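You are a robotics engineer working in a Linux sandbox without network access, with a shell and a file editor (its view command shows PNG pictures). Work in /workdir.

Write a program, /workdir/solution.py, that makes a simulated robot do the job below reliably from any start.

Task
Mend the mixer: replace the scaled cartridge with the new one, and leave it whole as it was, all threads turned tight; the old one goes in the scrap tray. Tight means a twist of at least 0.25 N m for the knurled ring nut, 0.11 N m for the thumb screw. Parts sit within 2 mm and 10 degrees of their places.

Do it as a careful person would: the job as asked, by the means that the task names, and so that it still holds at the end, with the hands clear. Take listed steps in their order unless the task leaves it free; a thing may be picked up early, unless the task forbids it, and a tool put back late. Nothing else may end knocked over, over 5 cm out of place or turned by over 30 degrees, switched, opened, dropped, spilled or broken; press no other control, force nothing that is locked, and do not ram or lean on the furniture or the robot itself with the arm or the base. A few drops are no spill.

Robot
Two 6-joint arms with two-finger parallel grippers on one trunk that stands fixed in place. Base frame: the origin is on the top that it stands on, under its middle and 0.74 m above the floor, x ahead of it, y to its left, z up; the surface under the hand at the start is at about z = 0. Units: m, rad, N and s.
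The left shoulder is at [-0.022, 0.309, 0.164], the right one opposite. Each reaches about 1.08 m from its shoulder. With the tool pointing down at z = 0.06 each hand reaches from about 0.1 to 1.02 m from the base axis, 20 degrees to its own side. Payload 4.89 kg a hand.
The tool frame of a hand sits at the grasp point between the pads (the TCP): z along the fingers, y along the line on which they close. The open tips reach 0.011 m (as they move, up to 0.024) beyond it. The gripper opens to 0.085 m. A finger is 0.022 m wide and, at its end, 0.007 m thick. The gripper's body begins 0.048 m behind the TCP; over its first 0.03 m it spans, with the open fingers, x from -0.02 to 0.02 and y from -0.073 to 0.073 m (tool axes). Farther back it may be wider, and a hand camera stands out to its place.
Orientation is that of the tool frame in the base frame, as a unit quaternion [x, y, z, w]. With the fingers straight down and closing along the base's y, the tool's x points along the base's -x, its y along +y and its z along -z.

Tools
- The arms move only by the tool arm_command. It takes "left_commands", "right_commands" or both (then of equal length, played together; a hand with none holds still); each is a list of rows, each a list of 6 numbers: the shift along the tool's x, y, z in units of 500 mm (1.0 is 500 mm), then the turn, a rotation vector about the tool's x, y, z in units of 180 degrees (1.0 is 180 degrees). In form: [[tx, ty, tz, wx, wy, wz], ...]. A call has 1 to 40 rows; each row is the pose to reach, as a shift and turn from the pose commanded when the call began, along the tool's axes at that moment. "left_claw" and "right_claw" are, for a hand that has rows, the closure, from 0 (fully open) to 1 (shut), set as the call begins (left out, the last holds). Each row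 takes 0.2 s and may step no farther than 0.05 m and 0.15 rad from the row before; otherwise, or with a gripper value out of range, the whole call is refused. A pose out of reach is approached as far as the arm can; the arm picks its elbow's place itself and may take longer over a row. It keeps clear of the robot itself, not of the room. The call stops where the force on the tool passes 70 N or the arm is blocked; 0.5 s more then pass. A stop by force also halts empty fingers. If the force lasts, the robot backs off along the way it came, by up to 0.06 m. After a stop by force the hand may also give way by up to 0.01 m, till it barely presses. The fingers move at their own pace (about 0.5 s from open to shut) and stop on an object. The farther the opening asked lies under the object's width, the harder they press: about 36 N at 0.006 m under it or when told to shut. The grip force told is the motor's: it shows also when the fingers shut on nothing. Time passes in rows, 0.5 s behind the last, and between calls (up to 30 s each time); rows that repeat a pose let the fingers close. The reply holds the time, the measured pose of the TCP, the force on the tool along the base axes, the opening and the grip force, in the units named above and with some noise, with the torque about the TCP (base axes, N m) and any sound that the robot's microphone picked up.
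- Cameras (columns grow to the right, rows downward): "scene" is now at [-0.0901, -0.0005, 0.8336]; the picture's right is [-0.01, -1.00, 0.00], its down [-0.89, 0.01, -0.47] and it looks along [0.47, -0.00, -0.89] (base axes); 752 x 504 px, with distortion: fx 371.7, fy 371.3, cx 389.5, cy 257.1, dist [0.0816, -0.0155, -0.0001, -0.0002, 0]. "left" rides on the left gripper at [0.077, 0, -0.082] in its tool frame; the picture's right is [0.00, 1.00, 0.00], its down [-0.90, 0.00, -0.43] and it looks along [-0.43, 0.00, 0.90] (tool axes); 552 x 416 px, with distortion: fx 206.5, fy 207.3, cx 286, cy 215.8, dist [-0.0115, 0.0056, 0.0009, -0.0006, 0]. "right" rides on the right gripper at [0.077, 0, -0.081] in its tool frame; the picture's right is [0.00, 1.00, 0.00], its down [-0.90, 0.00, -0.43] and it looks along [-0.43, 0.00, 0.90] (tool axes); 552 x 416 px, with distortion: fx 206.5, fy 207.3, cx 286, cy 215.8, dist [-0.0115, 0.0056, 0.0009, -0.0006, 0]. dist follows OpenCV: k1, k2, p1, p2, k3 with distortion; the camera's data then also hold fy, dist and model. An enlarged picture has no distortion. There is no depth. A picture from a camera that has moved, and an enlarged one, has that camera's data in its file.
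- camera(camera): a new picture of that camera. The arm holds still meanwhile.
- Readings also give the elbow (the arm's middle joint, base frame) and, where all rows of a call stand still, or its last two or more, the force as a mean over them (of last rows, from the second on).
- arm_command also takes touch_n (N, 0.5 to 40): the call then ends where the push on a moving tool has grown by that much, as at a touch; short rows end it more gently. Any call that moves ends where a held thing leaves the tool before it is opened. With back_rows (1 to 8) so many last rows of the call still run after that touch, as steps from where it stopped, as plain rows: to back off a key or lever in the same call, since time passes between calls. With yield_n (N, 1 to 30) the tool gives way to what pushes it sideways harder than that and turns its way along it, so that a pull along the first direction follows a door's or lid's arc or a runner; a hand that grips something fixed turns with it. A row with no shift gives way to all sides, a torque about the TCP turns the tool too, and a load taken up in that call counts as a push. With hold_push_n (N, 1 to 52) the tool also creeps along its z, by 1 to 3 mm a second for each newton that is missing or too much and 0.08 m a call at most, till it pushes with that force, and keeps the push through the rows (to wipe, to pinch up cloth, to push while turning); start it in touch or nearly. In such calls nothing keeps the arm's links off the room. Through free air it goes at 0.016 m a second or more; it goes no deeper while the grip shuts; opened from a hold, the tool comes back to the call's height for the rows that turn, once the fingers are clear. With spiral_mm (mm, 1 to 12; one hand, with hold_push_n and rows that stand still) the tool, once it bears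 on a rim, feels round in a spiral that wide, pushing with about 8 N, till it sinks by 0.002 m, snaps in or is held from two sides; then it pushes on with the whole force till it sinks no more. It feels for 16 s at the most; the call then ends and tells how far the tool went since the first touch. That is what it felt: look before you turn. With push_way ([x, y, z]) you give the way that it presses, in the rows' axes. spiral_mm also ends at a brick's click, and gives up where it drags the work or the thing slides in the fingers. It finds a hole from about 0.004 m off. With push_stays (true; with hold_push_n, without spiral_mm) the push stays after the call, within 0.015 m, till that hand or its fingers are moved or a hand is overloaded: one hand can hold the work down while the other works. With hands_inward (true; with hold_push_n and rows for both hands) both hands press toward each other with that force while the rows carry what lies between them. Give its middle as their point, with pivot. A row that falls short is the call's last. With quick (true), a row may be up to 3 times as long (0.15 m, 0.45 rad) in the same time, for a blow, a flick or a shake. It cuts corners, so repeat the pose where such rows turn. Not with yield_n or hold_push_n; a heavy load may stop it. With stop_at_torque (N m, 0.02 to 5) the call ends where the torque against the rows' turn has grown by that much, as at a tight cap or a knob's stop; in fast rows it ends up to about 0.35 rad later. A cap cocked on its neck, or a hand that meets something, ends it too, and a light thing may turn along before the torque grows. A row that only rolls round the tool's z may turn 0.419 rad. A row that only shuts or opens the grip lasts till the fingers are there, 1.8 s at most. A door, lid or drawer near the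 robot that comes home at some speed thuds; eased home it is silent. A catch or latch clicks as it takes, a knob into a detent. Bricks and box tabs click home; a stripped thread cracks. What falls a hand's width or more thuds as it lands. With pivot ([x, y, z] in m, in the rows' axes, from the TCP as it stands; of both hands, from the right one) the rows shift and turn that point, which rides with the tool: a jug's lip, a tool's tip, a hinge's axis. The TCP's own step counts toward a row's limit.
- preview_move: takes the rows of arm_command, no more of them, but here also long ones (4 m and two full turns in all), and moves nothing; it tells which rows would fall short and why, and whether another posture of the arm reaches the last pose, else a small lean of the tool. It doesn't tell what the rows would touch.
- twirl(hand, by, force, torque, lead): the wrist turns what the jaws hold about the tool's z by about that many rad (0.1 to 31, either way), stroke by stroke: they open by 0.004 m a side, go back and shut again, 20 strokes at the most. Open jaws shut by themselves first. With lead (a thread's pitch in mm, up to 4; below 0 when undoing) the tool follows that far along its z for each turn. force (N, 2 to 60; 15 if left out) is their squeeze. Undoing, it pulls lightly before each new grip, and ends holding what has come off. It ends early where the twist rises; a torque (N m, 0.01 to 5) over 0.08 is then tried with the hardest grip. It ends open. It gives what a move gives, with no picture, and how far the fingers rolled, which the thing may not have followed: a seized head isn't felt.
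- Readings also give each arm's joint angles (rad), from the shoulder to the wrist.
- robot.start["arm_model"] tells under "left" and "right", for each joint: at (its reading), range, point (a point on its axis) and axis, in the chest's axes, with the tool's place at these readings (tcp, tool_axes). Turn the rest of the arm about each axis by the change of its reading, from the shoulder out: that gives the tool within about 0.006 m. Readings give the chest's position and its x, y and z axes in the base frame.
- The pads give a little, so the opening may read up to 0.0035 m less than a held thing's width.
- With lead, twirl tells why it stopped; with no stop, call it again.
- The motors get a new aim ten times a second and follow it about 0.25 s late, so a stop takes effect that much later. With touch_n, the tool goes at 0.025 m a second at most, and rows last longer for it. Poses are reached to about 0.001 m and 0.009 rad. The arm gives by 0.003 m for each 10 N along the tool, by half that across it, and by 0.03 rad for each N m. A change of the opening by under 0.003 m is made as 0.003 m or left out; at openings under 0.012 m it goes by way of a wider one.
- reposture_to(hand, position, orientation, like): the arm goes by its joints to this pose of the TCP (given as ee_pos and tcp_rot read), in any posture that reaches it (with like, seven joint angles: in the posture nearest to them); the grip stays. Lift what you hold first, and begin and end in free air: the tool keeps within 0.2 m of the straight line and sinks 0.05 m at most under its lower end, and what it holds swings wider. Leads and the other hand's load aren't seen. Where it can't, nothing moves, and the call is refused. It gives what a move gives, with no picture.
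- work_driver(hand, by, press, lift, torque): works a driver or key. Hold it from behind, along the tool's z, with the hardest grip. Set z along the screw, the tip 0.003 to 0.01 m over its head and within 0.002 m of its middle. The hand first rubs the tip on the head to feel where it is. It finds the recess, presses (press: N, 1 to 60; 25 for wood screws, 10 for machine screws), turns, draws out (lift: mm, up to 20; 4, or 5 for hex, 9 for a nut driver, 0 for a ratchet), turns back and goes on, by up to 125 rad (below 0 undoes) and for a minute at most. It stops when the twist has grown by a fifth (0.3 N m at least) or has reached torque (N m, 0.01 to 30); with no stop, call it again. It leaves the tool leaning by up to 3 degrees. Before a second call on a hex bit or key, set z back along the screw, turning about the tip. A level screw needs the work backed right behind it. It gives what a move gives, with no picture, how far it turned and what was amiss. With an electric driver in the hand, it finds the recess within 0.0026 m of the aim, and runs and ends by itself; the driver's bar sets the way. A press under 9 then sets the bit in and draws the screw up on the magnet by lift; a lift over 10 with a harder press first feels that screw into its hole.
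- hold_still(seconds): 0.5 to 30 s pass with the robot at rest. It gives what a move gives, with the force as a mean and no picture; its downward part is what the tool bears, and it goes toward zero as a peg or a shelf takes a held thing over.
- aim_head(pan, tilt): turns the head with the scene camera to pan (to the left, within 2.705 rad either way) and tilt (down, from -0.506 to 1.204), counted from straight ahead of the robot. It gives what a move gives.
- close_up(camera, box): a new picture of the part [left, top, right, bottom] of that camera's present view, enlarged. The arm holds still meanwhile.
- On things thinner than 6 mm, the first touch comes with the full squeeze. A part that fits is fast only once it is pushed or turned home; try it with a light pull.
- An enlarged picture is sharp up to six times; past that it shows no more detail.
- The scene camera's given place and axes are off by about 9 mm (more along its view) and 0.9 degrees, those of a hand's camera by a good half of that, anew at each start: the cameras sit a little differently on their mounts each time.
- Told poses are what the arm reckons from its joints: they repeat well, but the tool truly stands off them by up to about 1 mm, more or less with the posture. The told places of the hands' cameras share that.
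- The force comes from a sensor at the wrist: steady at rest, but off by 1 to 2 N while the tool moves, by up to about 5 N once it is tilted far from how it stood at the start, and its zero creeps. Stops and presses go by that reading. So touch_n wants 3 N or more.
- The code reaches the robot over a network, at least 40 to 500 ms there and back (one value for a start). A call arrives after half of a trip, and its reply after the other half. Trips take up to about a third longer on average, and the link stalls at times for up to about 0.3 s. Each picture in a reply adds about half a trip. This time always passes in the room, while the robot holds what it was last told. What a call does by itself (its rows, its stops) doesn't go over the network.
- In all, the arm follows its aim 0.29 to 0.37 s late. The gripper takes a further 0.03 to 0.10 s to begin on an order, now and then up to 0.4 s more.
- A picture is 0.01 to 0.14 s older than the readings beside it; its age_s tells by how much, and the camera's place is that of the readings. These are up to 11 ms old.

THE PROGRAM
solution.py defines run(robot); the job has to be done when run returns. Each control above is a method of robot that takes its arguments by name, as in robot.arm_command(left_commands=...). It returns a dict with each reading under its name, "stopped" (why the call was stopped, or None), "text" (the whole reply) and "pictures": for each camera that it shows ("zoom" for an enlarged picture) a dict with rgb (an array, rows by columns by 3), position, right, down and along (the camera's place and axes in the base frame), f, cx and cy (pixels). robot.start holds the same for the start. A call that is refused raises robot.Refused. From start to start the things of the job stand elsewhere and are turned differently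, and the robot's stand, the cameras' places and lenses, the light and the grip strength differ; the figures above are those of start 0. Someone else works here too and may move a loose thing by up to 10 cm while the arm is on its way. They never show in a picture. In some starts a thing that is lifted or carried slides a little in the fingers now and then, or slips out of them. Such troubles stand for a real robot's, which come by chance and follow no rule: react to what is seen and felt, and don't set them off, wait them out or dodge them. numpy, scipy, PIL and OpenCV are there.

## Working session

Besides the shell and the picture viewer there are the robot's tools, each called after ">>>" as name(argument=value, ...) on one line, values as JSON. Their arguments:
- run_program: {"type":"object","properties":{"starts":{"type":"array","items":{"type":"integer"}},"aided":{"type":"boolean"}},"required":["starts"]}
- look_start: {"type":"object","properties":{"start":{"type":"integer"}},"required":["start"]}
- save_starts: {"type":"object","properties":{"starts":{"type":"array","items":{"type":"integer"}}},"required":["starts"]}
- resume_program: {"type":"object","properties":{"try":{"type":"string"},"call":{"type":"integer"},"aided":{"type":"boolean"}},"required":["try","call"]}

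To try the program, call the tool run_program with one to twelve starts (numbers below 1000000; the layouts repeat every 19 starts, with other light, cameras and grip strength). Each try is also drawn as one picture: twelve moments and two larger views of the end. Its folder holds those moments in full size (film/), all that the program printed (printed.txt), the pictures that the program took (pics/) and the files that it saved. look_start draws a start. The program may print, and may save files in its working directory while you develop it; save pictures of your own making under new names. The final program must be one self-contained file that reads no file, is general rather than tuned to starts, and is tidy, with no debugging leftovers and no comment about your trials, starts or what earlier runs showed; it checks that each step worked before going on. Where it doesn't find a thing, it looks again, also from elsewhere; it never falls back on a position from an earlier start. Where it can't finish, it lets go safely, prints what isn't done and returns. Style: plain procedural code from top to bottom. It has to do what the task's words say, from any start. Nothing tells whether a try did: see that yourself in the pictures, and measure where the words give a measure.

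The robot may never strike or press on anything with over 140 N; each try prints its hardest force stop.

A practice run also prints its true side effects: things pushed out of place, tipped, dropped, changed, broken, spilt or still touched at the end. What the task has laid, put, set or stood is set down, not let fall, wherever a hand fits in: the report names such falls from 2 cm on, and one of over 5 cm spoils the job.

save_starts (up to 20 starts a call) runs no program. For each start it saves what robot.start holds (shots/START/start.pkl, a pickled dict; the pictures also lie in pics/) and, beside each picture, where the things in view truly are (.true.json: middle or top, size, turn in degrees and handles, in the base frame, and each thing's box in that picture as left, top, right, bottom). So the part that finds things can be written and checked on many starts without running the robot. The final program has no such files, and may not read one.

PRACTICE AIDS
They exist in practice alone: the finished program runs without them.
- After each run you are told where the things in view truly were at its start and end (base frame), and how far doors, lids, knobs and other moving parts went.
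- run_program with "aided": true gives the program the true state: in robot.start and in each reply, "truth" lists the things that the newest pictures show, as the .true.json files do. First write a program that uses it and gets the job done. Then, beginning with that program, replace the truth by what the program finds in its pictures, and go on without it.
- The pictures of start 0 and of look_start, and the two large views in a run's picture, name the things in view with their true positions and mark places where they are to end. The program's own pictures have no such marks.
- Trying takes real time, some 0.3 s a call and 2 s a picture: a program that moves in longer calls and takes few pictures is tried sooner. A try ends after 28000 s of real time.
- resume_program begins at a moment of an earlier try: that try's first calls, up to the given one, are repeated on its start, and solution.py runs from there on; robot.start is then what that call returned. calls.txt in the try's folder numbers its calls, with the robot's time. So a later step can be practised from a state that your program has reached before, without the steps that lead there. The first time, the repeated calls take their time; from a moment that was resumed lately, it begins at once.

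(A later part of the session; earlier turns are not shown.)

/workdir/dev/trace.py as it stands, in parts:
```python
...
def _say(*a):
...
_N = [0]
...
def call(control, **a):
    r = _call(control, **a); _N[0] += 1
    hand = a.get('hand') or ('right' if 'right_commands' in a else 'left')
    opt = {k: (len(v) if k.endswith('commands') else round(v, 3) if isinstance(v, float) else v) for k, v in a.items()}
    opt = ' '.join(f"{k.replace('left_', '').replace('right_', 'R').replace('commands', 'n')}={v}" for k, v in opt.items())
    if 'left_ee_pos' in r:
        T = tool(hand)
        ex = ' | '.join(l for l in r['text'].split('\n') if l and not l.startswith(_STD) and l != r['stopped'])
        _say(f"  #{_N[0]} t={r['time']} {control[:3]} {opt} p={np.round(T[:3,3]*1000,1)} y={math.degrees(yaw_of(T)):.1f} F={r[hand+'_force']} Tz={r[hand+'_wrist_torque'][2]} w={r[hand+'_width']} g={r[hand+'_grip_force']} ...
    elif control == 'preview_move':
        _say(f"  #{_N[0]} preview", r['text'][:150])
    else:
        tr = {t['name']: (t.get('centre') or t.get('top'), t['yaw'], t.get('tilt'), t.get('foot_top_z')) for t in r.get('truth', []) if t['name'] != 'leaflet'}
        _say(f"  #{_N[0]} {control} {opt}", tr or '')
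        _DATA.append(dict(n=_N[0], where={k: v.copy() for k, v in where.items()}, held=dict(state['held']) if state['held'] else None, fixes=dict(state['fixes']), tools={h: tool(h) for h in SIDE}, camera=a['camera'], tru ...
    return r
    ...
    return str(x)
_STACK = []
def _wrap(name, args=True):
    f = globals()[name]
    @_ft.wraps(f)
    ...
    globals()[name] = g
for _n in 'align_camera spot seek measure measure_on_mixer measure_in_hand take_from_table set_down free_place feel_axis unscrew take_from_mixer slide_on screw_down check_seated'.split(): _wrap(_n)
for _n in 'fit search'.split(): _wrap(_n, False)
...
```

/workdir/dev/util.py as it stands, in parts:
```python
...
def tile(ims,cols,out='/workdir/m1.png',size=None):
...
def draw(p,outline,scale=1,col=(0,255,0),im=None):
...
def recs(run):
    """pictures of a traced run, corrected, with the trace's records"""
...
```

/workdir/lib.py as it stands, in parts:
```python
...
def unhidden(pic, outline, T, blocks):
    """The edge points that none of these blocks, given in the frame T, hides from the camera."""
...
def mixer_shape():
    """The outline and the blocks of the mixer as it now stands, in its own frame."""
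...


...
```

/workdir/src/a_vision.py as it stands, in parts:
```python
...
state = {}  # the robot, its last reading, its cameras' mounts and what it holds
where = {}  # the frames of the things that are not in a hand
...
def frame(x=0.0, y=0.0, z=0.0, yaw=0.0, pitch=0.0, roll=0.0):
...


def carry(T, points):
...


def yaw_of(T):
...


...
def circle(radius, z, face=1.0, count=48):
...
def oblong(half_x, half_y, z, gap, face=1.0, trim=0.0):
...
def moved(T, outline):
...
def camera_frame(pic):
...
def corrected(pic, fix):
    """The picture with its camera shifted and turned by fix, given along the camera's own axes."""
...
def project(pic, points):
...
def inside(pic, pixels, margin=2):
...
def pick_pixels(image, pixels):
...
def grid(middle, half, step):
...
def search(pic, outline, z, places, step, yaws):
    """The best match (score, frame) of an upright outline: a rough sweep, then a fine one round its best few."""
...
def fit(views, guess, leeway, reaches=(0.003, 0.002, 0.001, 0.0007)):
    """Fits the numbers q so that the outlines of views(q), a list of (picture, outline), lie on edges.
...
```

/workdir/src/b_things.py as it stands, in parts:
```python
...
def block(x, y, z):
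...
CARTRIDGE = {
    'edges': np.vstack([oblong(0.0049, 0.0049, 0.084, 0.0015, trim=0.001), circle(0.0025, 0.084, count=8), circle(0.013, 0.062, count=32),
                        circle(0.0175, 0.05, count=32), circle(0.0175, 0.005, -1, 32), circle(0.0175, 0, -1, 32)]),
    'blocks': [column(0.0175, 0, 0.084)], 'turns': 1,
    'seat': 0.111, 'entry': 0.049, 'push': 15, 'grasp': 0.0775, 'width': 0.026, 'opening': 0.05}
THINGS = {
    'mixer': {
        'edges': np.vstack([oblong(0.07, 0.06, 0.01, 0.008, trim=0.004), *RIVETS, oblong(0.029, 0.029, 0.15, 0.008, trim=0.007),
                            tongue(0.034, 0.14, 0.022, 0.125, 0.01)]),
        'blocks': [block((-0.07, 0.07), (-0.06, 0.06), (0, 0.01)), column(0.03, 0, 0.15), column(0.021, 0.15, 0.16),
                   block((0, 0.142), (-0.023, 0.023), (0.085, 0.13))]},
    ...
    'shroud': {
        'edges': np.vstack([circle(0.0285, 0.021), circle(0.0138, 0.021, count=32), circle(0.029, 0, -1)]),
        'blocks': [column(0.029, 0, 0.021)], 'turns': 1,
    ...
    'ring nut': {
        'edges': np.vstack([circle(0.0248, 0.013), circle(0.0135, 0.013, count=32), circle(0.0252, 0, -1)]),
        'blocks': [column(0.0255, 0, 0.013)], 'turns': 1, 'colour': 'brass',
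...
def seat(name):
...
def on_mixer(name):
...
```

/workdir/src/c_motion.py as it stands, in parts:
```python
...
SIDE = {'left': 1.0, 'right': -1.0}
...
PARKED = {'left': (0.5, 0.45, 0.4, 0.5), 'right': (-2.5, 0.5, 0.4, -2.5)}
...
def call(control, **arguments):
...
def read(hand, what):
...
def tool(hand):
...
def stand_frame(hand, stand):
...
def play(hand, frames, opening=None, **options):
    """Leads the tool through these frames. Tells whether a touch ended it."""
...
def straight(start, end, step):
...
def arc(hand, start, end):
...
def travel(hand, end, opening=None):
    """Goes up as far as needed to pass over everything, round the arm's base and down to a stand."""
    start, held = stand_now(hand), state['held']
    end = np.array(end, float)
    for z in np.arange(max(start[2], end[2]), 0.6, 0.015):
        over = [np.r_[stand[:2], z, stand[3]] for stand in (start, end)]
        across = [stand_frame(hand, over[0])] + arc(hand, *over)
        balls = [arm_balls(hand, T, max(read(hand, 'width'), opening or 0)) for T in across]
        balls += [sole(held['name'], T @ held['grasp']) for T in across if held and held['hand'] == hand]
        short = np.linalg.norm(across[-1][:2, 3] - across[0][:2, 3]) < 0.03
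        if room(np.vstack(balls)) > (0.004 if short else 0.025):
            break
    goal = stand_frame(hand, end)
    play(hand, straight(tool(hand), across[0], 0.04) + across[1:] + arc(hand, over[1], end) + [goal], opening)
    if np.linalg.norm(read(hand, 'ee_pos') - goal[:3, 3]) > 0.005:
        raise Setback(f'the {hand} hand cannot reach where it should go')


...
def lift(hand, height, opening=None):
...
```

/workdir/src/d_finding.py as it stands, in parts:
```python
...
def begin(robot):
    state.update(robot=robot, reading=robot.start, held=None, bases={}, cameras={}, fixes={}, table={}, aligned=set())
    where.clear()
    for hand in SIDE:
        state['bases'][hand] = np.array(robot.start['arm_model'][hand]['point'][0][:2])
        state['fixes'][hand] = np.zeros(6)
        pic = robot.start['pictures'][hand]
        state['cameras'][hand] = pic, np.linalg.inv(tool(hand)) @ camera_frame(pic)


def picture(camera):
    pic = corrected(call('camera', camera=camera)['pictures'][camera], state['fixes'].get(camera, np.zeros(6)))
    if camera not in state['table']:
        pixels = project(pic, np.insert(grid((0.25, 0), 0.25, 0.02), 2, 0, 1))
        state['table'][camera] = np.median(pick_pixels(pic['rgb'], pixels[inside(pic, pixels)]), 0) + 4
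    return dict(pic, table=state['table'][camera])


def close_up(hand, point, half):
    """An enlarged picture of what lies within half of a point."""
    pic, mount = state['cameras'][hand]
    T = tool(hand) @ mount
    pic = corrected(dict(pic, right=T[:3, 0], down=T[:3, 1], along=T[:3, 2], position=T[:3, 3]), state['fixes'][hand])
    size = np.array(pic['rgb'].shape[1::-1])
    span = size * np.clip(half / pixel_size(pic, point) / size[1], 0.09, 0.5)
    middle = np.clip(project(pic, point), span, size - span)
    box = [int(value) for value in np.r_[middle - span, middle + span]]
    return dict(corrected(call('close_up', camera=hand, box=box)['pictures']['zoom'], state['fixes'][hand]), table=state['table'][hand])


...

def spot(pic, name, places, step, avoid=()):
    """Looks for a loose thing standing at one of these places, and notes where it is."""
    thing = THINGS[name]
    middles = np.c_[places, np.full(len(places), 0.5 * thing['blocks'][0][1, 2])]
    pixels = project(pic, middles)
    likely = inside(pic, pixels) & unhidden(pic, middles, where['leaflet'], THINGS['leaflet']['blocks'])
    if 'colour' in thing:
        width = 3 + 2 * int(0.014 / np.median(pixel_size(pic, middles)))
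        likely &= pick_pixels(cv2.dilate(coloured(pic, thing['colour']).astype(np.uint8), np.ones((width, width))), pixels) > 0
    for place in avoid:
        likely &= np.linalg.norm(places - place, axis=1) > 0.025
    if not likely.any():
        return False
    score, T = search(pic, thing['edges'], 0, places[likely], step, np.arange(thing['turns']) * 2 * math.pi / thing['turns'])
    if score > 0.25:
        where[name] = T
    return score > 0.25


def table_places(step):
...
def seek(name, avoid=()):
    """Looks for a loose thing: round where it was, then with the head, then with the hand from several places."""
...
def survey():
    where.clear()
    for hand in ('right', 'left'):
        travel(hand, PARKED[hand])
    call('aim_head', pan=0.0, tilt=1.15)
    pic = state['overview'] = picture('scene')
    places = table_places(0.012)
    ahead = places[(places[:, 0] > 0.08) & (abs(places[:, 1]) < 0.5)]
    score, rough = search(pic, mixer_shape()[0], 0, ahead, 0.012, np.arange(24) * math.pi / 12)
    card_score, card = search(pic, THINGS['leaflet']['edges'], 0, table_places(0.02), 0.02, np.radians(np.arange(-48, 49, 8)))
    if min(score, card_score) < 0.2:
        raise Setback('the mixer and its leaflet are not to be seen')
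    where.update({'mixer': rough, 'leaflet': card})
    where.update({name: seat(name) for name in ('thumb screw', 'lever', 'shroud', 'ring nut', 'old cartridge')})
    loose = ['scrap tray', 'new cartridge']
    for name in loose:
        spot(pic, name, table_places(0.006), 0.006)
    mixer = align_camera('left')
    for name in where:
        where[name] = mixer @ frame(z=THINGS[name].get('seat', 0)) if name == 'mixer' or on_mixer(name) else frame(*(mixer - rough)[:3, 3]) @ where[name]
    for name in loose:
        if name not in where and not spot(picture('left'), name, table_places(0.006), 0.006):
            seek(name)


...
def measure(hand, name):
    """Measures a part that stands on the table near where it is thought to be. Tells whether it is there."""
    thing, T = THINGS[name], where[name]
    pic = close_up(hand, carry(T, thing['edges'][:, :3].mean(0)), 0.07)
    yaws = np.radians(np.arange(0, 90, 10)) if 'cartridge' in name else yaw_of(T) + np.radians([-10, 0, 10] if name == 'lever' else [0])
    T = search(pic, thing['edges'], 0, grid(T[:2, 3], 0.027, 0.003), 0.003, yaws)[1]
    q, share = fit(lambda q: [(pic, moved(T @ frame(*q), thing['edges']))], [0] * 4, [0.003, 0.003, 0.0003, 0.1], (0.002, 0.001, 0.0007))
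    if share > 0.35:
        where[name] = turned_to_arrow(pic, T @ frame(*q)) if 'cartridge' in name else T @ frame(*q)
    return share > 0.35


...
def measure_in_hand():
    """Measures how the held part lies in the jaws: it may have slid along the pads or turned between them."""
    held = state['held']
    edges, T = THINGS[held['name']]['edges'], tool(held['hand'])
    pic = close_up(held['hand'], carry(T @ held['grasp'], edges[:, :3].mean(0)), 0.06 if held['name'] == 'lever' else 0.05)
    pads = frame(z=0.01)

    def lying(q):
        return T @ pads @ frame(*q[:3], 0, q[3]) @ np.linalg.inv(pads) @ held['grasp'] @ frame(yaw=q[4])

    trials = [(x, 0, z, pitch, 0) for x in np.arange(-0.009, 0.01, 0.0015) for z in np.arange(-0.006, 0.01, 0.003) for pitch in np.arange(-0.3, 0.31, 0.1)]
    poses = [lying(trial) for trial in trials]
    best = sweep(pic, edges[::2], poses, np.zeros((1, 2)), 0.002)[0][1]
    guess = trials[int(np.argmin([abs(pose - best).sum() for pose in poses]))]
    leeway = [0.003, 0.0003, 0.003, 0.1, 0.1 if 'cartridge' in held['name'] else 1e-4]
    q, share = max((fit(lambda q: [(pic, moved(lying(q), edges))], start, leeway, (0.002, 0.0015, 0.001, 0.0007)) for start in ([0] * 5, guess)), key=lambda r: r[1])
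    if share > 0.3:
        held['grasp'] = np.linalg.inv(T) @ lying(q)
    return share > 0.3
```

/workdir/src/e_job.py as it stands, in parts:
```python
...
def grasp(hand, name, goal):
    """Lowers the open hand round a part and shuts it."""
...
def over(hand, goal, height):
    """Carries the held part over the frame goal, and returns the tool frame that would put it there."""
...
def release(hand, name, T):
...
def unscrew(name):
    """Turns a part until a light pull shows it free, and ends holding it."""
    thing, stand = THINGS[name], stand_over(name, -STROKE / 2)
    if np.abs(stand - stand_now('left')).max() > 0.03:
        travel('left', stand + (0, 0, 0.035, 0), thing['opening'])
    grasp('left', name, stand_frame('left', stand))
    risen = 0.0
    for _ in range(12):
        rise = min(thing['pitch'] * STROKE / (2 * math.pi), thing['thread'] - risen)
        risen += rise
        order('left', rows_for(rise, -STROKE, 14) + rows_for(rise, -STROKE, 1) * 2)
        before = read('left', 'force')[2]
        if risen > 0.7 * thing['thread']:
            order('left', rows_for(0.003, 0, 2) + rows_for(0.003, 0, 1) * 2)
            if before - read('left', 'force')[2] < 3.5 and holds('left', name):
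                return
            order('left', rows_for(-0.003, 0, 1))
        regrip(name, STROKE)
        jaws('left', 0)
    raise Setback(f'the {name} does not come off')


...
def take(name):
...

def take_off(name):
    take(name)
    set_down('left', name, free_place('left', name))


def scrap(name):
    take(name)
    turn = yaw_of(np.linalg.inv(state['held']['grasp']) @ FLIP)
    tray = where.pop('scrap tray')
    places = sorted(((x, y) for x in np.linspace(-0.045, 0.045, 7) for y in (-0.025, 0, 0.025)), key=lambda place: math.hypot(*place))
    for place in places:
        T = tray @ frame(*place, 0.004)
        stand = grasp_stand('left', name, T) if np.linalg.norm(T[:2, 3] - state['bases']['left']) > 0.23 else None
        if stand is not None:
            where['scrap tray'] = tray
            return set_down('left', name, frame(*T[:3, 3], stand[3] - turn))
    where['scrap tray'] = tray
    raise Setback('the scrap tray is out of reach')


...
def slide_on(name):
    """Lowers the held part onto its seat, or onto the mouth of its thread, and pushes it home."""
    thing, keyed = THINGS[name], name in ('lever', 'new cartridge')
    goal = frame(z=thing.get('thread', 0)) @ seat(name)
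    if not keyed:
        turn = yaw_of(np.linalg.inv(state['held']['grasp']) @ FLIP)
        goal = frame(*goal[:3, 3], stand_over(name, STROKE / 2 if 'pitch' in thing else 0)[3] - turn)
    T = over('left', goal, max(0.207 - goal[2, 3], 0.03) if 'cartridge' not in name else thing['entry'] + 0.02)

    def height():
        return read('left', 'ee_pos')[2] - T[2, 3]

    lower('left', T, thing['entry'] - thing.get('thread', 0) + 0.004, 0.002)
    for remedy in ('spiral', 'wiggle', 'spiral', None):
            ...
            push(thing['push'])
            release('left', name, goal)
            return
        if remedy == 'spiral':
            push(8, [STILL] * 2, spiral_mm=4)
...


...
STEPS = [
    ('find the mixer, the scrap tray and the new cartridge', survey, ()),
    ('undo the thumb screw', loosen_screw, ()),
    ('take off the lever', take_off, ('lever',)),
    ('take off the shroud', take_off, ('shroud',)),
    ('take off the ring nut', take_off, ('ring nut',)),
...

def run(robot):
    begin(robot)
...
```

View /workdir/m1.png

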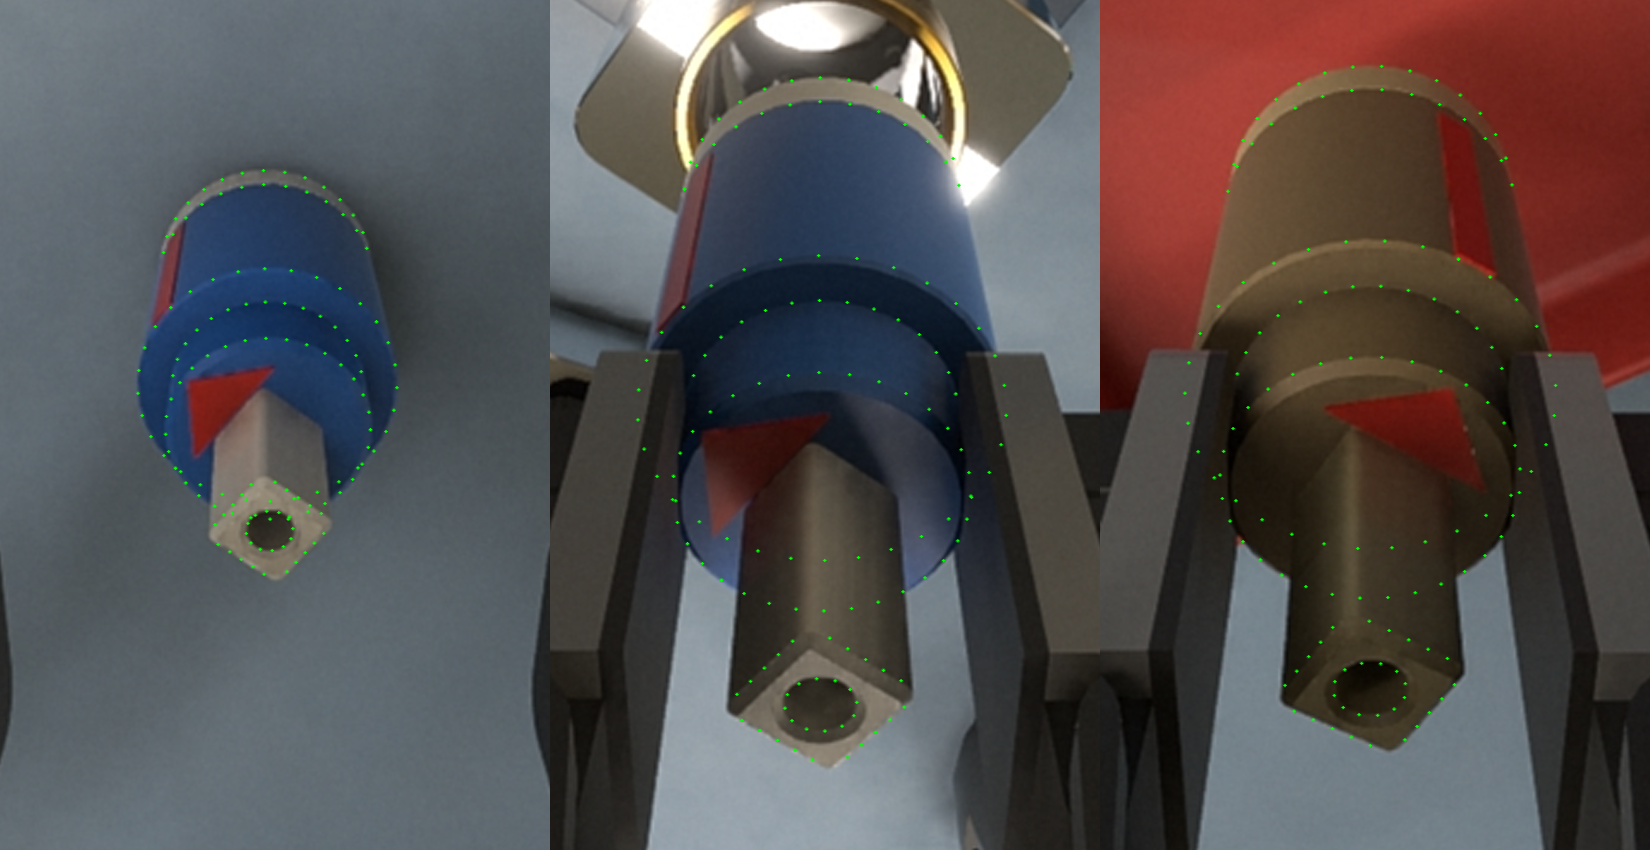

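```bash
cd /workdir && python3 - <<'E'
import re
def sub(f,a,b,n=1):
    s=open(f).read(); assert a in s,(f,a); open(f,'w').write(s.replace(a,b,n))
B='src/b_things.py';C='src/c_motion.py';D='src/d_finding.py';J='src/e_job.py'
sub(B,"""np.vstack([oblong(0.0049, 0.0049, 0.084, 0.0015, trim=0.001), circle(0.0025, 0.084, count=8), circle(0.013, 0.062, count=32),
                        circle(0.0175, 0.05, count=32), circle(0.0175, 0.005, -1, 32), circle(0.0175, 0, -1, 32)]),""",
"""np.vstack([oblong(0.00495, 0.00495, 0.0836, 0.0012, trim=0.0008), circle(0.0025, 0.084, count=8), circle(0.0127, 0.0617, count=32),
                        circle(0.0126, 0.05, -1, 32), circle(0.0171, 0.05, count=32), circle(0.0172, 0.014, -1, 32), circle(0.0172, 0.0065, -1, 32)]),""")
sub(B,"[circle(0.0285, 0.021), circle(0.0138, 0.021, count=32), circle(0.029, 0, -1)]","[circle(0.0281, 0.021), circle(0.0139, 0.021, count=32), circle(0.0285, 0, -1)]")
sub(B,"[circle(0.0248, 0.013), circle(0.0135, 0.013, count=32), circle(0.0252, 0, -1)]","[circle(0.0244, 0.013), circle(0.0136, 0.013, count=32), circle(0.0245, 0, -1)]")
sub(B,"THINGS = {\n","THINGS = {\n    'trunk': {'blocks': [block((-0.1, 0.075), (-0.055, 0.055), (0, 0.1))]},\n")
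sub(C,"""    if np.linalg.norm(read(hand, 'ee_pos') - goal[:3, 3]) > 0.005:
        raise""","""    if np.linalg.norm(read(hand, 'ee_pos') - goal[:3, 3]) > 0.003:
        play(hand, straight(tool(hand), goal, 0.02) + [goal])
    if np.linalg.norm(read(hand, 'ee_pos') - goal[:3, 3]) > 0.005:
        raise""")
sub(D,"""    for name in where:
        where[name] = mixer @ frame(z=THINGS[name].get('seat', 0)) if name == 'mixer' or on_mixer(name) else frame(*(mixer - rough)[:3, 3]) @ where[name]
    for name in loose:
        if name not in where and not spot(picture('left'), name, table_places(0.006), 0.006):
            seek(name)
""","""    shift = (mixer - rough)[:3, 3]
    for name in where:
        where[name] = mixer @ frame(z=THINGS[name].get('seat', 0)) if name == 'mixer' or on_mixer(name) else frame(*shift) @ where[name]
    where['trunk'] = frame()
    state['fixes']['scene'] = np.r_[shift @ camera_frame(pic)[:3, :3], 0, 0, 0]
    state['overview'] = corrected(pic, state['fixes']['scene'])
    for name in loose:
        if name not in where and not spot(picture('left'), name, table_places(0.006), 0.006):
            seek(name)


def look_round():
    \"\"\"Looks with the head whether someone has moved the tray or the new cartridge.\"\"\"
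    pic = picture('scene')
    for name in ('scrap tray', 'new cartridge'):
        if name in where and not on_mixer(name):
            last = where[name]
            if not spot(pic, name, grid(last[:2, 3], 0.132, 0.006), 0.006) or np.linalg.norm((where[name] - last)[:2, 3]) < 0.015:
                where[name] = last
""")
sub(D,"    where.clear()\n    for hand in ('right', 'left'):","    where.clear()\n    state['fixes']['scene'] = np.zeros(6)\n    for hand in ('right', 'left'):")
sub(D,"state['fixes'].get(camera, np.zeros(6))","state['fixes'][camera]")
sub(D,"""    leeway = [0.003, 0.0003, 0.003, 0.1, 0.1 if 'cartridge' in held['name'] else 1e-4]
    q, share = max((fit(lambda q: [(pic, moved(lying(q), edges))], start, leeway, (0.002, 0.0015, 0.001, 0.0007)) for start in ([0] * 5, guess)), key=lambda r: r[1])
""","""    turn = 0.1 if 'cartridge' in held['name'] else 1e-4
    firm, loose = [0.001, 0.0003, 0.0002, 0.002, turn], [0.003, 0.0003, 0.003, 0.1, turn]
    fits = [fit(lambda q: [(pic, moved(lying(q), edges))], start, leeway, (0.002, 0.0015, 0.001, 0.0007)) for start, leeway in (([0] * 5, firm), ([0] * 5, loose), (guess, loose))]
    q, share = fits[int(np.argmax([fits[0][1] + 0.1, fits[1][1], fits[2][1]]))]
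""")
sub(D,"[0.003, 0.003, 0.0003, 0.1], (0.002, 0.001, 0.0007))","[0.003, 0.003, 0.0003, 0.3], (0.002, 0.001, 0.001, 0.0007, 0.0005))")
sub(D,"np.radians(np.arange(0, 90, 10))","np.radians(np.arange(0, 90, 6))")
sub(J,"""            release('left', name, goal)
            return
""","""            release('left', name, goal)
            return
""")
sub(J,"""def take_off(name):
    take(name)
""","""def take_off(name):
    take(name)
    look_round()
""")
sub(J,"""def scrap(name):
    take(name)
""","""def scrap(name):
    take(name)
    look_round()
""")
s=open(J).read(); s=s[:s.index('def run(robot):')]+'''def get_clear():
    """Lifts the hands off whatever they have met."""
    for hand in SIDE:
        if read(hand, 'ee_pos')[2] < 0.26:
            lift(hand, 0.03, None if state['held'] else max(read(hand, 'width'), 0.066))


def attempt(words, step, arguments):
    """Does a step, and begins it anew after a setback. Tells whether it got done."""
    for tried in range(4):
        try:
            if tried:
                get_clear()
            step(*arguments)
            return True
        except (Setback, state['robot'].Refused) as reason:
            print(f'While trying to {words}: {reason}.')
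    return False


def run(robot):
    begin(robot)
    for done, (words, step, arguments) in enumerate(STEPS):
        if not attempt(words, step, arguments):
            print('Not done: ' + '; '.join(entry[0] for entry in STEPS[done:]) + '.')
            return
    travel('left', PARKED['left'])
    print('The mixer is mended.')
'''
open(J,'w').write(s)
T='dev/trace.py'
sub(T,"l != r['stopped'])","l != r['stopped'] and 'joints allow' not in l)")
sub(T,"(r['stopped'] or '')[:150]","(r['stopped'] or '').replace('stopped in ','').replace(' (left hand)','').replace('the force on the tool changed by as much as was asked','TOUCH').split('; the commanded')[0][:150]")
sub(T,"""        _say(f"  #{_N[0]} {control} {opt}", tr or '')""","""        _say(f"  #{_N[0]} {control} {a['camera']}", ' '.join(f"{k}:{np.round(np.array(v[0])*1000).astype(int)}y{v[1]:.0f}t{v[2] or 0:.0f}" for k, v in tr.items() if k in _STACK_NAMES()))""")
sub(T,"_STACK = []\n","_STACK = []\ndef _STACK_NAMES(): return {x for s in _STACK for x in s} | ({state['held']['name']} if state['held'] else set())\n")
E
dev/build.sh dev/trace.py; cat > t8.py <<'E'
import sys,time; sys.path.insert(0,'dev')
from util import *; import lib; from lib import *
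np.set_printoptions(precision=4,suppress=True,linewidth=160)
D={r['n']:r for r in recs('024')}
_fit=lib.fit
def f(*a):
    r=_fit(*a); print('   ',r); return r
lib.fit=f
for n in (57,69,96,107,122):
    r=D[n]; state['held']=dict(r['held']); lib.tool=lambda h:r['tools'][h]; lib.close_up=lambda *a:r['pic']
    t=time.time(); print(n,r['held']['name']); measure_in_hand(); print(state['held']['grasp'][:3,3],time.time()-t)
for n in (113,116):
    r=D[n]; where.update(r['where']); lib.close_up=lambda *a:dict(r['pic'],table=np.array([109,120,127.])); measure('left','new cartridge'); print(where['new cartridge'][:3,3],np.degrees(yaw_of(where['new cartridge'])))
E
python3 t8.py
```

```text
1060 lib.py
57 lever
    (array([ 0.001 , -0.    ,  0.    , -0.0002,  0.    ]), np.float64(0.5956115210380326))
    (array([ 0.    , -0.0001,  0.0013, -0.0433,  0.    ]), np.float64(0.6801719852229038))
    (array([-0.0008, -0.    ,  0.0022, -0.0548, -0.    ]), np.float64(0.6625062341309713))
[ 0.0015 -0.      0.0267] 0.2214348316192627
69 shroud
    (array([ 0.0009, -0.0001,  0.    ,  0.    , -0.    ]), np.float64(0.8557323443583845))
    (array([ 0.0008, -0.0001,  0.0002, -0.0023, -0.    ]), np.float64(0.8608160783189601))
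    (array([ 0.0008, -0.0001,  0.0001, -0.0016, -0.    ]), np.float64(0.8602558020183649))
[ 0.001  -0.0001  0.0255] 0.23483800888061523
96 ring nut
    (array([ 0.0021,  0.0004,  0.0001,  0.0001, -0.    ]), np.float64(0.9462787651591577))
    (array([ 0.0018,  0.0004,  0.0007, -0.004 ,  0.    ]), np.float64(0.9674771938351256))
    (array([ 0.0018,  0.0004,  0.0008, -0.0069,  0.    ]), np.float64(0.9675224576659204))
[0.002  0.0004 0.0229] 0.23482108116149902
107 old cartridge
    (array([ 0.002 ,  0.0003,  0.0001,  0.    , -0.0054]), np.float64(0.764501900439778))
    (array([ 0.0017,  0.0004,  0.0005,  0.0028, -0.0052]), np.float64(0.7594270981695074))
    (array([ 0.0018,  0.0004,  0.0004,  0.002 , -0.0046]), np.float64(0.7587896408629194))
[0.0023 0.0003 0.0779] 0.26079559326171875
122 new cartridge
    (array([-0.0008, -0.0004, -0.    ,  0.0001, -0.0134]), np.float64(0.7410494928971432))
    (array([-0.002 , -0.0002,  0.0011,  0.0181,  0.0083]), np.float64(0.7017052241785019))
    (array([-0.0028, -0.0001,  0.0015,  0.0314,  0.0014]), np.float64(0.6470526164637855))
[-0.0004 -0.0004  0.0778] 0.2657327651977539
    (array([0.0002, 0.    , 0.    , 0.0225]), np.float64(0.8628109074105754))
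[ 0.2318 -0.3012  0.    ] 173.49018954652277
    (array([0.0003, 0.0002, 0.    , 0.032 ]), np.float64(0.830000546007579))
[ 0.2318 -0.301   0.    ] 173.43294634861178
```

```bash
cd /workdir && cat > t9.py <<'E'
import sys,time; sys.path.insert(0,'dev')
from util import *; import lib; from lib import *
np.set_printoptions(precision=4,suppress=True,linewidth=160)
for r in recs('024'):
    p=r['raw']
    if r['camera']=='scene': continue
    M=np.linalg.inv(r['tools']['left'])@camera_frame(p)
    print(r['n'],r['caller'],M[:3,3],M[:3,2],p['f'],p['cx'],p['cy'],r['fixes']['left'], {k:v['centre'] for k,v in r['true'].items() if 'centre' in v and ('cartridge' in k or 'nut' in k)})
E
python3 t9.py; head -50 runs/024_start0/trace.txt | cut -c1-200 | sed 's/{.*//; s/left joints.*//'
```

```text
6 ('align_camera', 'left') [ 0.0764  0.0006 -0.0825] [-0.4323 -0.0007  0.9018] 206.5 286.0 215.8 [0. 0. 0. 0. 0. 0.] {'new cartridge': [0.233, -0.302, 0.042]}
8 ('align_camera', 'left') [ 0.0764  0.0003 -0.0824] [-0.4317  0.0005  0.902 ] 512.9 274.4 245.8 [0. 0. 0. 0. 0. 0.] {'new cartridge': [0.233, -0.302, 0.042]}
10 ('align_camera', 'left') [ 0.0771  0.0003 -0.0825] [-0.4288  0.0006  0.9034] 512.9 276.9 245.8 [0. 0. 0. 0. 0. 0.] {'new cartridge': [0.233, -0.302, 0.042]}
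12 ('align_camera', 'left') [ 0.0772 -0.0009 -0.0825] [-0.4299 -0.0006  0.9028] 515.3 275.6 246.0 [0. 0. 0. 0. 0. 0.] {'new cartridge': [0.233, -0.302, 0.042]}
14 ('align_camera', 'left') [ 0.0765 -0.0002 -0.0824] [-0.4315 -0.0025  0.9021] 515.3 278.1 247.3 [0. 0. 0. 0. 0. 0.] {'new cartridge': [0.233, -0.302, 0.042]}
57 ('measure_in_hand',) [ 0.0774 -0.0001 -0.0827] [-0.4295 -0.0013  0.9031] 283.3 276.8 221.2 [ 0.0001  0.0013  0.0128 -0.0094  0.0025 -0.0011] {'new cartridge': [0.233, -0.302, 0.042]}
69 ('measure_in_hand',) [ 0.0774 -0.0002 -0.0825] [-0.4296 -0.0019  0.9029] 439.8 277.6 98.5 [ 0.0001  0.0013  0.0128 -0.0094  0.0025 -0.0011] {'new cartridge': [0.233, -0.302, 0.042]}
96 ('measure_in_hand',) [ 0.0777  0.0002 -0.0823] [-0.4298  0.0006  0.9029] 450.3 277.7 101.3 [ 0.0001  0.0013  0.0128 -0.0094  0.0025 -0.0011] {'new cartridge': [0.233, -0.302, 0.042], 'knurled ring nut': [0.44, 0.171, 0.051]}
107 ('measure_in_hand',) [ 0.0774  0.0003 -0.0827] [-0.4275 -0.0012  0.904 ] 538.3 279.6 146.9 [ 0.0001  0.0013  0.0128 -0.0094  0.0025 -0.0011] {'new cartridge': [0.233, -0.302, 0.042], 'knurled ring nut': [0.441, 0.17, 0.007], 'scaled cartridge': [0.259, 0.156, 0.091]}
113 ('measure', 'left', 'new cartridge') [ 0.0776 -0.0004 -0.0825] [-0.4292 -0.0003  0.9032] 503.9 281.7 228.0 [ 0.0001  0.0013  0.0128 -0.0094  0.0025 -0.0011] {'new cartridge': [0.233, -0.302, 0.042]}
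116 ('measure', 'left', 'new cartridge') [ 0.0776 -0.0001 -0.0824] [-0.4292 -0.0001  0.9032] 506.2 280.5 220.7 [ 0.0001  0.0013  0.0128 -0.0094  0.0025 -0.0011] {'new cartridge': [0.233, -0.302, 0.042]}
122 ('measure_in_hand',) [ 0.0765 -0.0006 -0.0826] [-0.4293 -0.0021  0.9032] 538.3 279.6 146.9 [ 0.0001  0.0013  0.0128 -0.0094  0.0025 -0.0011] {'new cartridge': [0.245, -0.131, 0.222]}
  #1 t=5.9 arm Rn=26 p=[-260.8 -826.4  399.5] y=-143.3 F=[0.9, -0.2, 0.0] Tz=-0.01 w=0.0853 g=0.1  right joints allow a turn about the tool's z of: [2.967, -2.967]
  #2 t=10.5 arm n=20 p=[519.1 516.9 400. ] y=28.5 F=[-0.2, 0.1, 0.0] Tz=0.0 w=0.0853 g=0.2  
  #3 t=11.6 aim pan=0.0 tilt=1.15 p=[519.3 516.8 400. ] y=28.5 F=[-0.1, -0.1, -0.2] Tz=0.0 w=0.0853 g=0.1  
  #4 camera camera=scene 
   -> search (0.4585, <[ 248. -128.    0.] yaw 90.0 tilt 0.0>) 
   -> search (0.6284, <[ 520.  -166.7    0. ] yaw -8.0 tilt 0.0>) 
spot scrap tray
   -> search (0.8709, <[262. 156.   0.] yaw -90.0 tilt 0.0>) 
   -> spot True <[262. 156.   0.] yaw -90.0 tilt 0.0>
spot new cartridge
   -> search (0.4077, <[ 240. -298.    0.] yaw -0.0 tilt 0.0>) 
   -> spot True <[ 240. -298.    0.] yaw -0.0 tilt 0.0>
align_camera left
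  #5 t=22.2 arm n=26 claw=0.0 p=[ 249.1 -127.9  338.6] y=80.2 F=[1.1, 0.4, 0.1] Tz=0.0 w=0.0853 g=0.1  
  #6 camera camera=left 
   -> search (0.4559, <[ 244. -138.    0.] yaw 90.0 tilt 0.0>) 
  #7 t=24.1 arm n=5 p=[ 244.6 -138.1  274.8] y=78.6 F=[0.6, 0.7, 0.4] Tz=0.0 w=0.0853 g=0.0  
  #8 close_up camera=left box=[176, 118, 397, 284] 
   -> search (0.2201, <[ 244. -139.    0.] yaw 90.0 tilt 0.0>) 
  #9 t=27.7 arm n=14 p=[ 244.3 -138.   275. ] y=-12.5 F=[0.0, 0.6, 0.3] Tz=-0.01 w=0.0853 g=0.1  
  #10 close_up camera=left box=[175, 118, 396, 284] 
   -> search (0.2056, <[ 242. -130.    0.] yaw 90.0 tilt 0.0>) 
  #11 t=31.4 arm n=14 p=[ 243.7 -137.8  275.1] y=-104.3 F=[0.8, 1.2, -0.8] Tz=-0.01 w=0.0853 g=0.0  
  #12 close_up camera=left box=[176, 118, 396, 284] 
   -> search (0.2439, <[ 245. -125.    0.] yaw 90.0 tilt 0.0>) 
  #13 t=35.1 arm n=14 p=[ 243.9 -137.8  275.4] y=163.8 F=[-0.8, 1.0, 0.0] Tz=-0.01 w=0.0853 g=0.0  
  #14 close_up camera=left box=[175, 118, 395, 283] 
   -> search (0.2124, <[ 249. -132.    0.] yaw 90.0 tilt 0.0>) 
   -> fit ([ 0.0001  0.0013  0.0128 -0.0094  0.0025 -0.0011  0.2437 -0.1293  1.5633], 0.6662) 
   -> align_camera <[ 243.7 -129.3    0. ] yaw 89.6 tilt 0.0> 
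feel_axis
  #15 t=38.4 arm n=12 claw=0.6 p=[ 244.1 -129.8  255.9] y=-128.6 F=[0.0, 1.0, 0.0] Tz=0.0 w=0.0344 g=0.1  
  #16 t=40.8 arm touch_n=4 n=9 p=[ 244.  -128.6  226.7] y=-128.0 F=[-0.5, 1.0, -0.8] Tz=0.0 w=0.0344 g=0.0  
  #17 t=42.1 arm n=2 claw=1.0 p=[ 244.8 -129.5  227.2] y=-128.2 F=[2.1, -1.1, 0.1] Tz=-0.03 w=0.0208 g=35.8  
  #18 t=43.1 arm n=2 p=[ 244.9 -129.6  227.2] y=-128.2 F=[0.4, 0.0, -0.5] Tz=0.02 w=0.0208 g=35.8  
  #19 t=44.4 arm n=2 claw=0.6 p=[ 244.9 -129.8  227.3] y=-128.0 F=[-0.5, -0.2, -1.2] Tz=0.0 w=0.0344 g=0.1  
  #20 t=45.8 arm n=4 p=[ 244.8 -129.7  227. ] y=141.6 F=[-0.4, 1.2, -0.8] Tz=-0.01 w=0.0344 g=0.1  
  #21 t=47.1 arm touch_n=4 n=3 p=[ 243.9 -129.4  227.1] y=141.8 F=[0.0, 0.9, -1.0] Tz=0.0 w=0.0344 g=0.0  
  #22 t=48.3 arm n=2 claw=1.0 p=[ 243.9 -129.4  227.2] y=141.7 F=[0.4, 0.8, -0.3] Tz=-0.01 w=0.0208 g=35.3  
  #23 t=49.6 arm n=2 claw=0.6 p=[ 243.9 -129.4  226. ] y=141.7 F=[0.1, 1.2, -0.6] Tz=0.01 w=0.0344 g=0.1  
   -> feel_axis None <[ 244.6 -130.     0. ] yaw 89.6 tilt 0.0>
unscrew thumb screw
  #24 t=50.8 arm touch_n=4 n=3 p=[ 244.  -129.4  227.3] y=141.7 F=[-0.3, 0.9, -0.4] Tz=0.0 w=0.0344 g=0.1  
  #25 t=52.1 arm n=2 claw=1.0 p=[ 244.2 -129.6  227.4] y=141.7 F=[-2.5, 0.2, -0.3] Tz=-0.03 w=0.0208 g=35.8  
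  #26 t=55.9 arm n=16 p=[ 244.3 -129.7  228. ] y=102.2 F=[0.3, 0.2, -1.3] Tz=0.01 w=0.0208 g=35.9  
  #27 t=57.2 arm n=2 claw=0.6 p=[ 244.2 -129.7  228. ] y=102.2 F=[1.1, 0.7, -1.3] Tz=-0.01 w=0.0344 g=0.1  
  #28 t=60.6 arm n=14 p=[ 244.  -129.9  227.8] y=141.4 F=[0.2, 0.4, -0.8] Tz=0.0 w=0.0344 g=0.1  
  #29 t=61.9 arm n=2 claw=1.0 p=[ 244.  -129.8  228. ] y=141.4 F=[1.2, 0.1, 0.8] Tz=-0.02 w=0.0208 g=36.3  
  #30 t=65.7 arm n=16 p=[ 244.4 -129.7  228.8] y=102.3 F=[-1.0, 0.5, -0.6] Tz=0.01 w=0.0208 g=35.6  
  #31 t=67.0 arm n=2 claw=0.6 p=[ 244.4 -129.7  228.8] y=102.3 F=[-0.7, 0.4, -1.4] Tz=-0.01 w=0.0344 g=0.1  
```

```bash
cd /workdir && cat > t9.py <<'E'
import sys,time; sys.path.insert(0,'dev')
from util import *; import lib; from lib import *
np.set_printoptions(precision=4,suppress=True,linewidth=160)
D={r['n']:r for r in recs('024')}
where.update(D[8]['where'])
edges,blocks=mixer_shape()
pics_=[D[n]['raw'] for n in (8,10,12,14)]
T=frame(0.2437,-0.1293,0,1.5633)
shown=[edges[unhidden(p,moved(T,edges),T,blocks)] for p in pics_]
def cor(p,q): return dict(corrected(p,q[:6]),f=p['f']*(1+q[9]))
for lf,lz in ((1e-5,0.01),(0.03,0.01),(0.03,1e-5)):
    V=lambda q:[(cor(p,q),moved(frame(q[6],q[7],0,q[8]),part)) for p,part in zip(pics_,shown)]
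    q,sh=fit(V,[0.0001,0.0013,0.0128 if lz>1e-4 else 0.006,-0.0094,0.0025,-0.0011,0.2437,-0.1293,1.5633,0],[0.004,0.004,lz,0.01,0.01,0.01,0.01,0.01,0.05,lf],(0.003,0.002,0.001,0.001,0.0007))
    print(q,sh)
    if lf<1e-4: tile([draw(p,e,1.6) for p,e in V(q)],2)
E
python3 t9.py
```

```text
[-0.0001  0.0012  0.0127 -0.0096  0.0031 -0.002   0.2437 -0.1293  1.5644  0.    ] 0.6835758620591083
[-0.0001  0.0013  0.0111 -0.0091  0.0032 -0.0019  0.2437 -0.1293  1.5642  0.0063] 0.6865397452854463
[-0.0001  0.0015  0.006  -0.0078  0.0033 -0.0016  0.2438 -0.1293  1.5634  0.0244] 0.6496527910438296
```

View /workdir/m1.png

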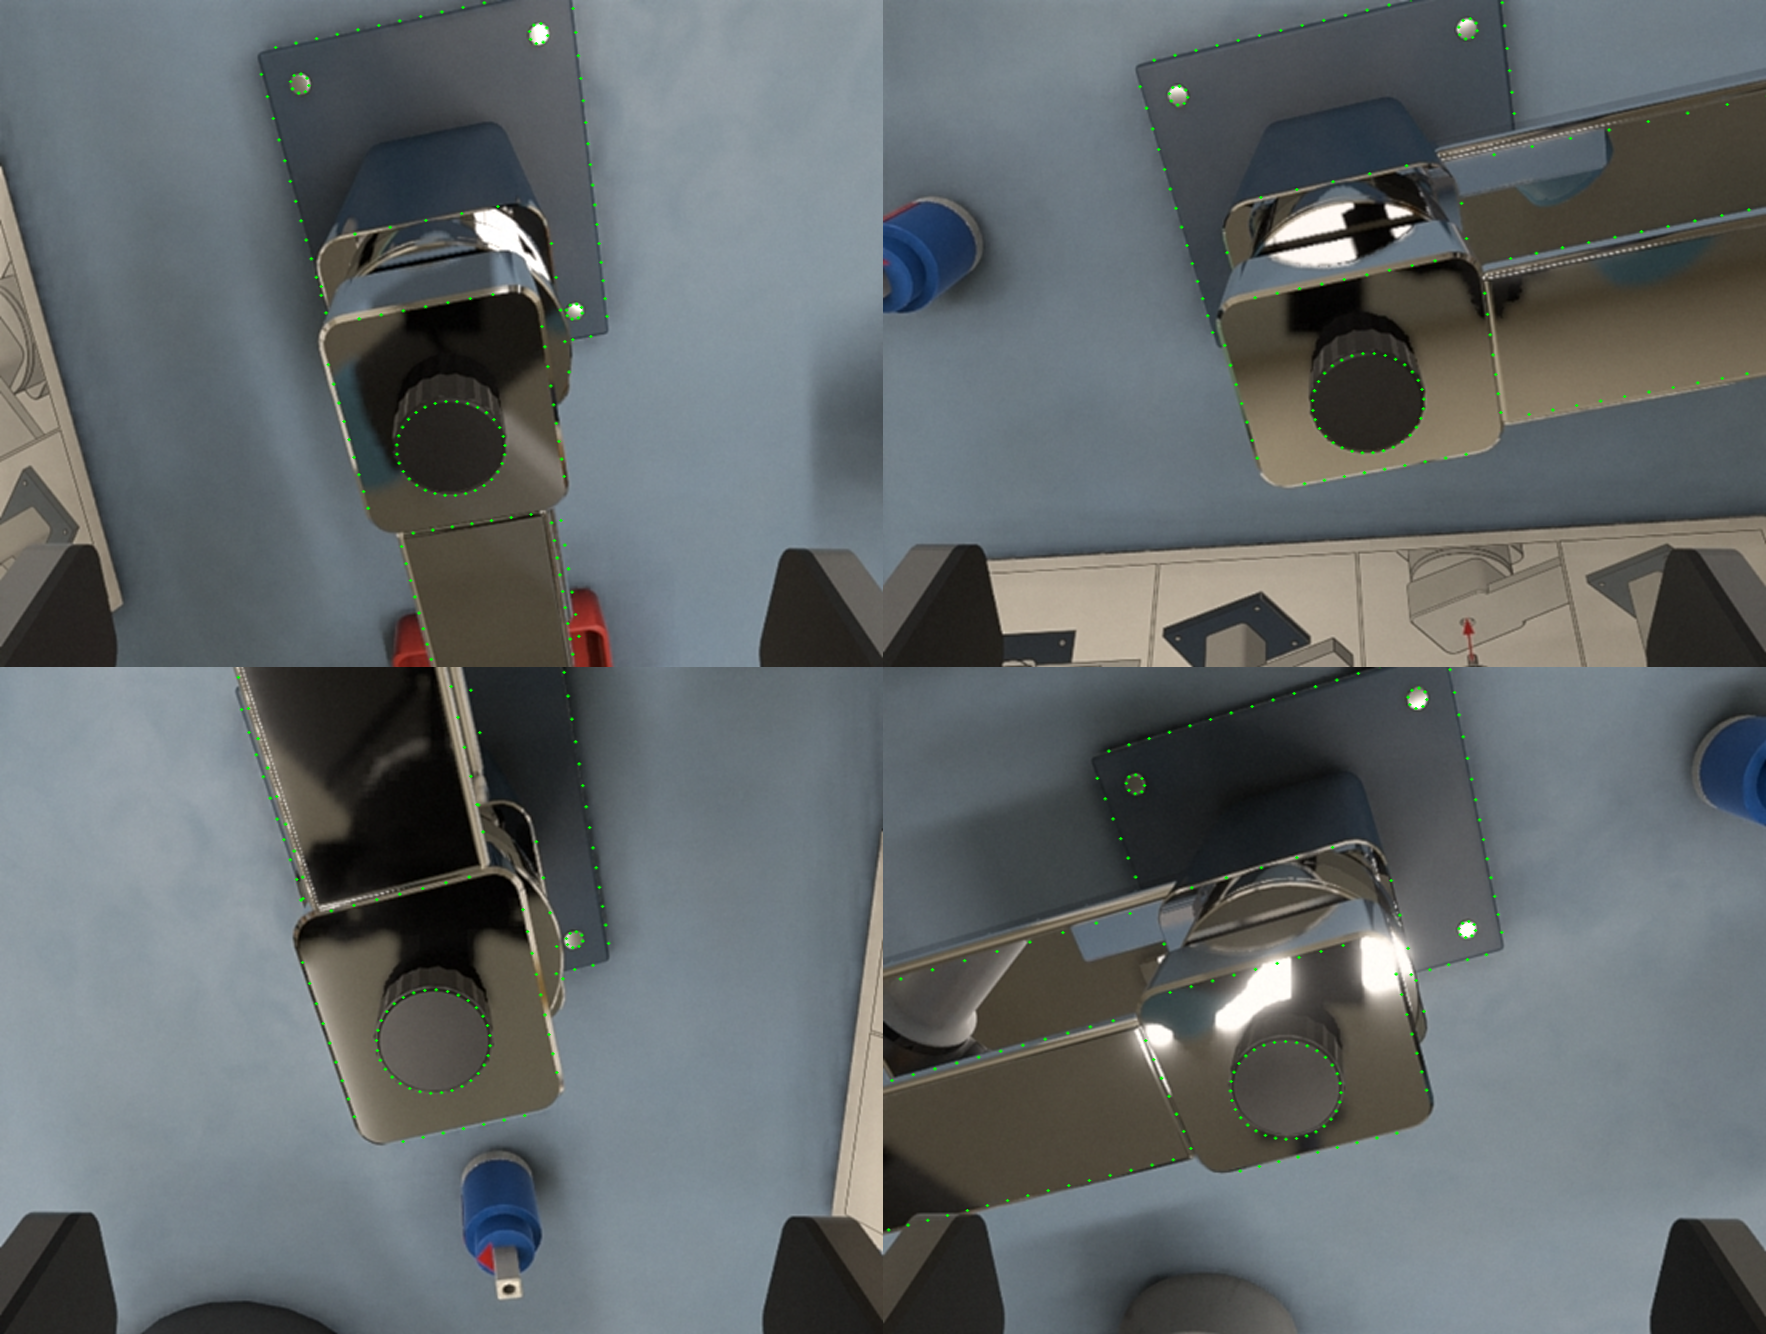

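```bash
cd /workdir && cat > dev/ed.py <<'E'
A='/workdir/src/a_vision.py';B='/workdir/src/b_things.py';C='/workdir/src/c_motion.py';D='/workdir/src/d_finding.py';J='/workdir/src/e_job.py';TR='/workdir/dev/trace.py'
def sub(f,a,b,n=1):
    s=open(f).read(); assert a in s,(f,a); open(f,'w').write(s.replace(a,b,n))
def func(f,name,text):
    """replace a whole top-level function"""
    import re
    s=open(f).read(); m=re.search(r'^def '+name+r'\(.*?(?=^\S|\Z)',s.replace('def '+name+'(','def '+name+'(',1),re.S|re.M)
    i=s.index('\ndef '+name+'(')+1; m=re.search(r'\n\n\n\S|\Z',s[i:]); j=i+m.start()
    open(f,'w').write(s[:i]+text.strip('\n')+(s[j:] if s[j:] else '\n'))
E
python3 - <<'E'
import sys; sys.path.insert(0,'/workdir/dev')
from ed import *
func(D,'picture','''
def shoot(control, camera, kind, **arguments):
    """Takes a picture. That of a hand's camera also tells where the hand has come to rest."""
    pic = call(control, camera=camera, **arguments)['pictures'][kind]
    if camera in SIDE:
        T = camera_frame(pic) @ np.linalg.inv(state['cameras'][camera][1])
        state['reading'] = {**state['reading'], camera + '_ee_pos': T[:3, 3], camera + '_tcp_rot': Rotation.from_matrix(T[:3, :3]).as_quat()}
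    return corrected(pic, state['fixes'][camera])


def picture(camera):
    pic = shoot('camera', camera, camera)
    if camera not in state['table']:
        pixels = project(pic, np.insert(grid((0.25, 0), 0.25, 0.02), 2, 0, 1))
        state['table'][camera] = np.median(pick_pixels(pic['rgb'], pixels[inside(pic, pixels)]), 0) + 4
    return dict(pic, table=state['table'][camera])
''')
sub(D,"""dict(corrected(call('close_up', camera=hand, box=box)['pictures']['zoom'], state['fixes'][hand]), table=state['table'][hand])""","""dict(shoot('close_up', hand, 'zoom', box=box), table=state['table'][hand])""")
sub(D,"""    edges, T = THINGS[held['name']]['edges'], tool(held['hand'])
    pic = close_up(held['hand'], carry(T @ held['grasp'], edges[:, :3].mean(0)), 0.06 if held['name'] == 'lever' else 0.05)
    pads = frame(z=0.01)
""","""    edges = THINGS[held['name']]['edges']
    pic = close_up(held['hand'], carry(tool(held['hand']) @ held['grasp'], edges[:, :3].mean(0)), 0.06 if held['name'] == 'lever' else 0.05)
    T, pads = tool(held['hand']), frame(z=0.01)
""")
sub(D,"def spot(pic,",'''def trim_camera():
    """Sets the left camera right by the seated ring nut, whose axis is known by touch."""
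    edges, T = THINGS['ring nut']['edges'], seat('ring nut')
    pic = close_up('left', T[:3, 3], 0.05)
    q, share = fit(lambda q: [(pic, moved(frame(*q) @ T, edges))], [0, 0], [0.002, 0.002], (0.002, 0.0015, 0.001, 0.0007))
    if share > 0.5:
        state['fixes']['left'] = state['fixes']['left'] - np.r_[np.r_[q, 0] @ camera_frame(pic)[:3, :3], 0, 0, 0]


def spot(pic,''')
sub(J,"""    grasp('left', name, stand_frame('left', stand))
    risen = 0.0
""","""    grasp('left', name, stand_frame('left', stand))
    if name == 'ring nut' and name not in state['aligned']:
        trim_camera()
        state['aligned'].add(name)
    risen = 0.0
""")
sub(C,"arc(hand, over[1], end) + [goal], opening)","arc(hand, over[1], end) + [goal] * 2, opening)")
sub(TR,"'align_camera spot","'trim_camera align_camera spot")
E
dev/build.sh dev/trace.py
```

```text
1081 lib.py
```

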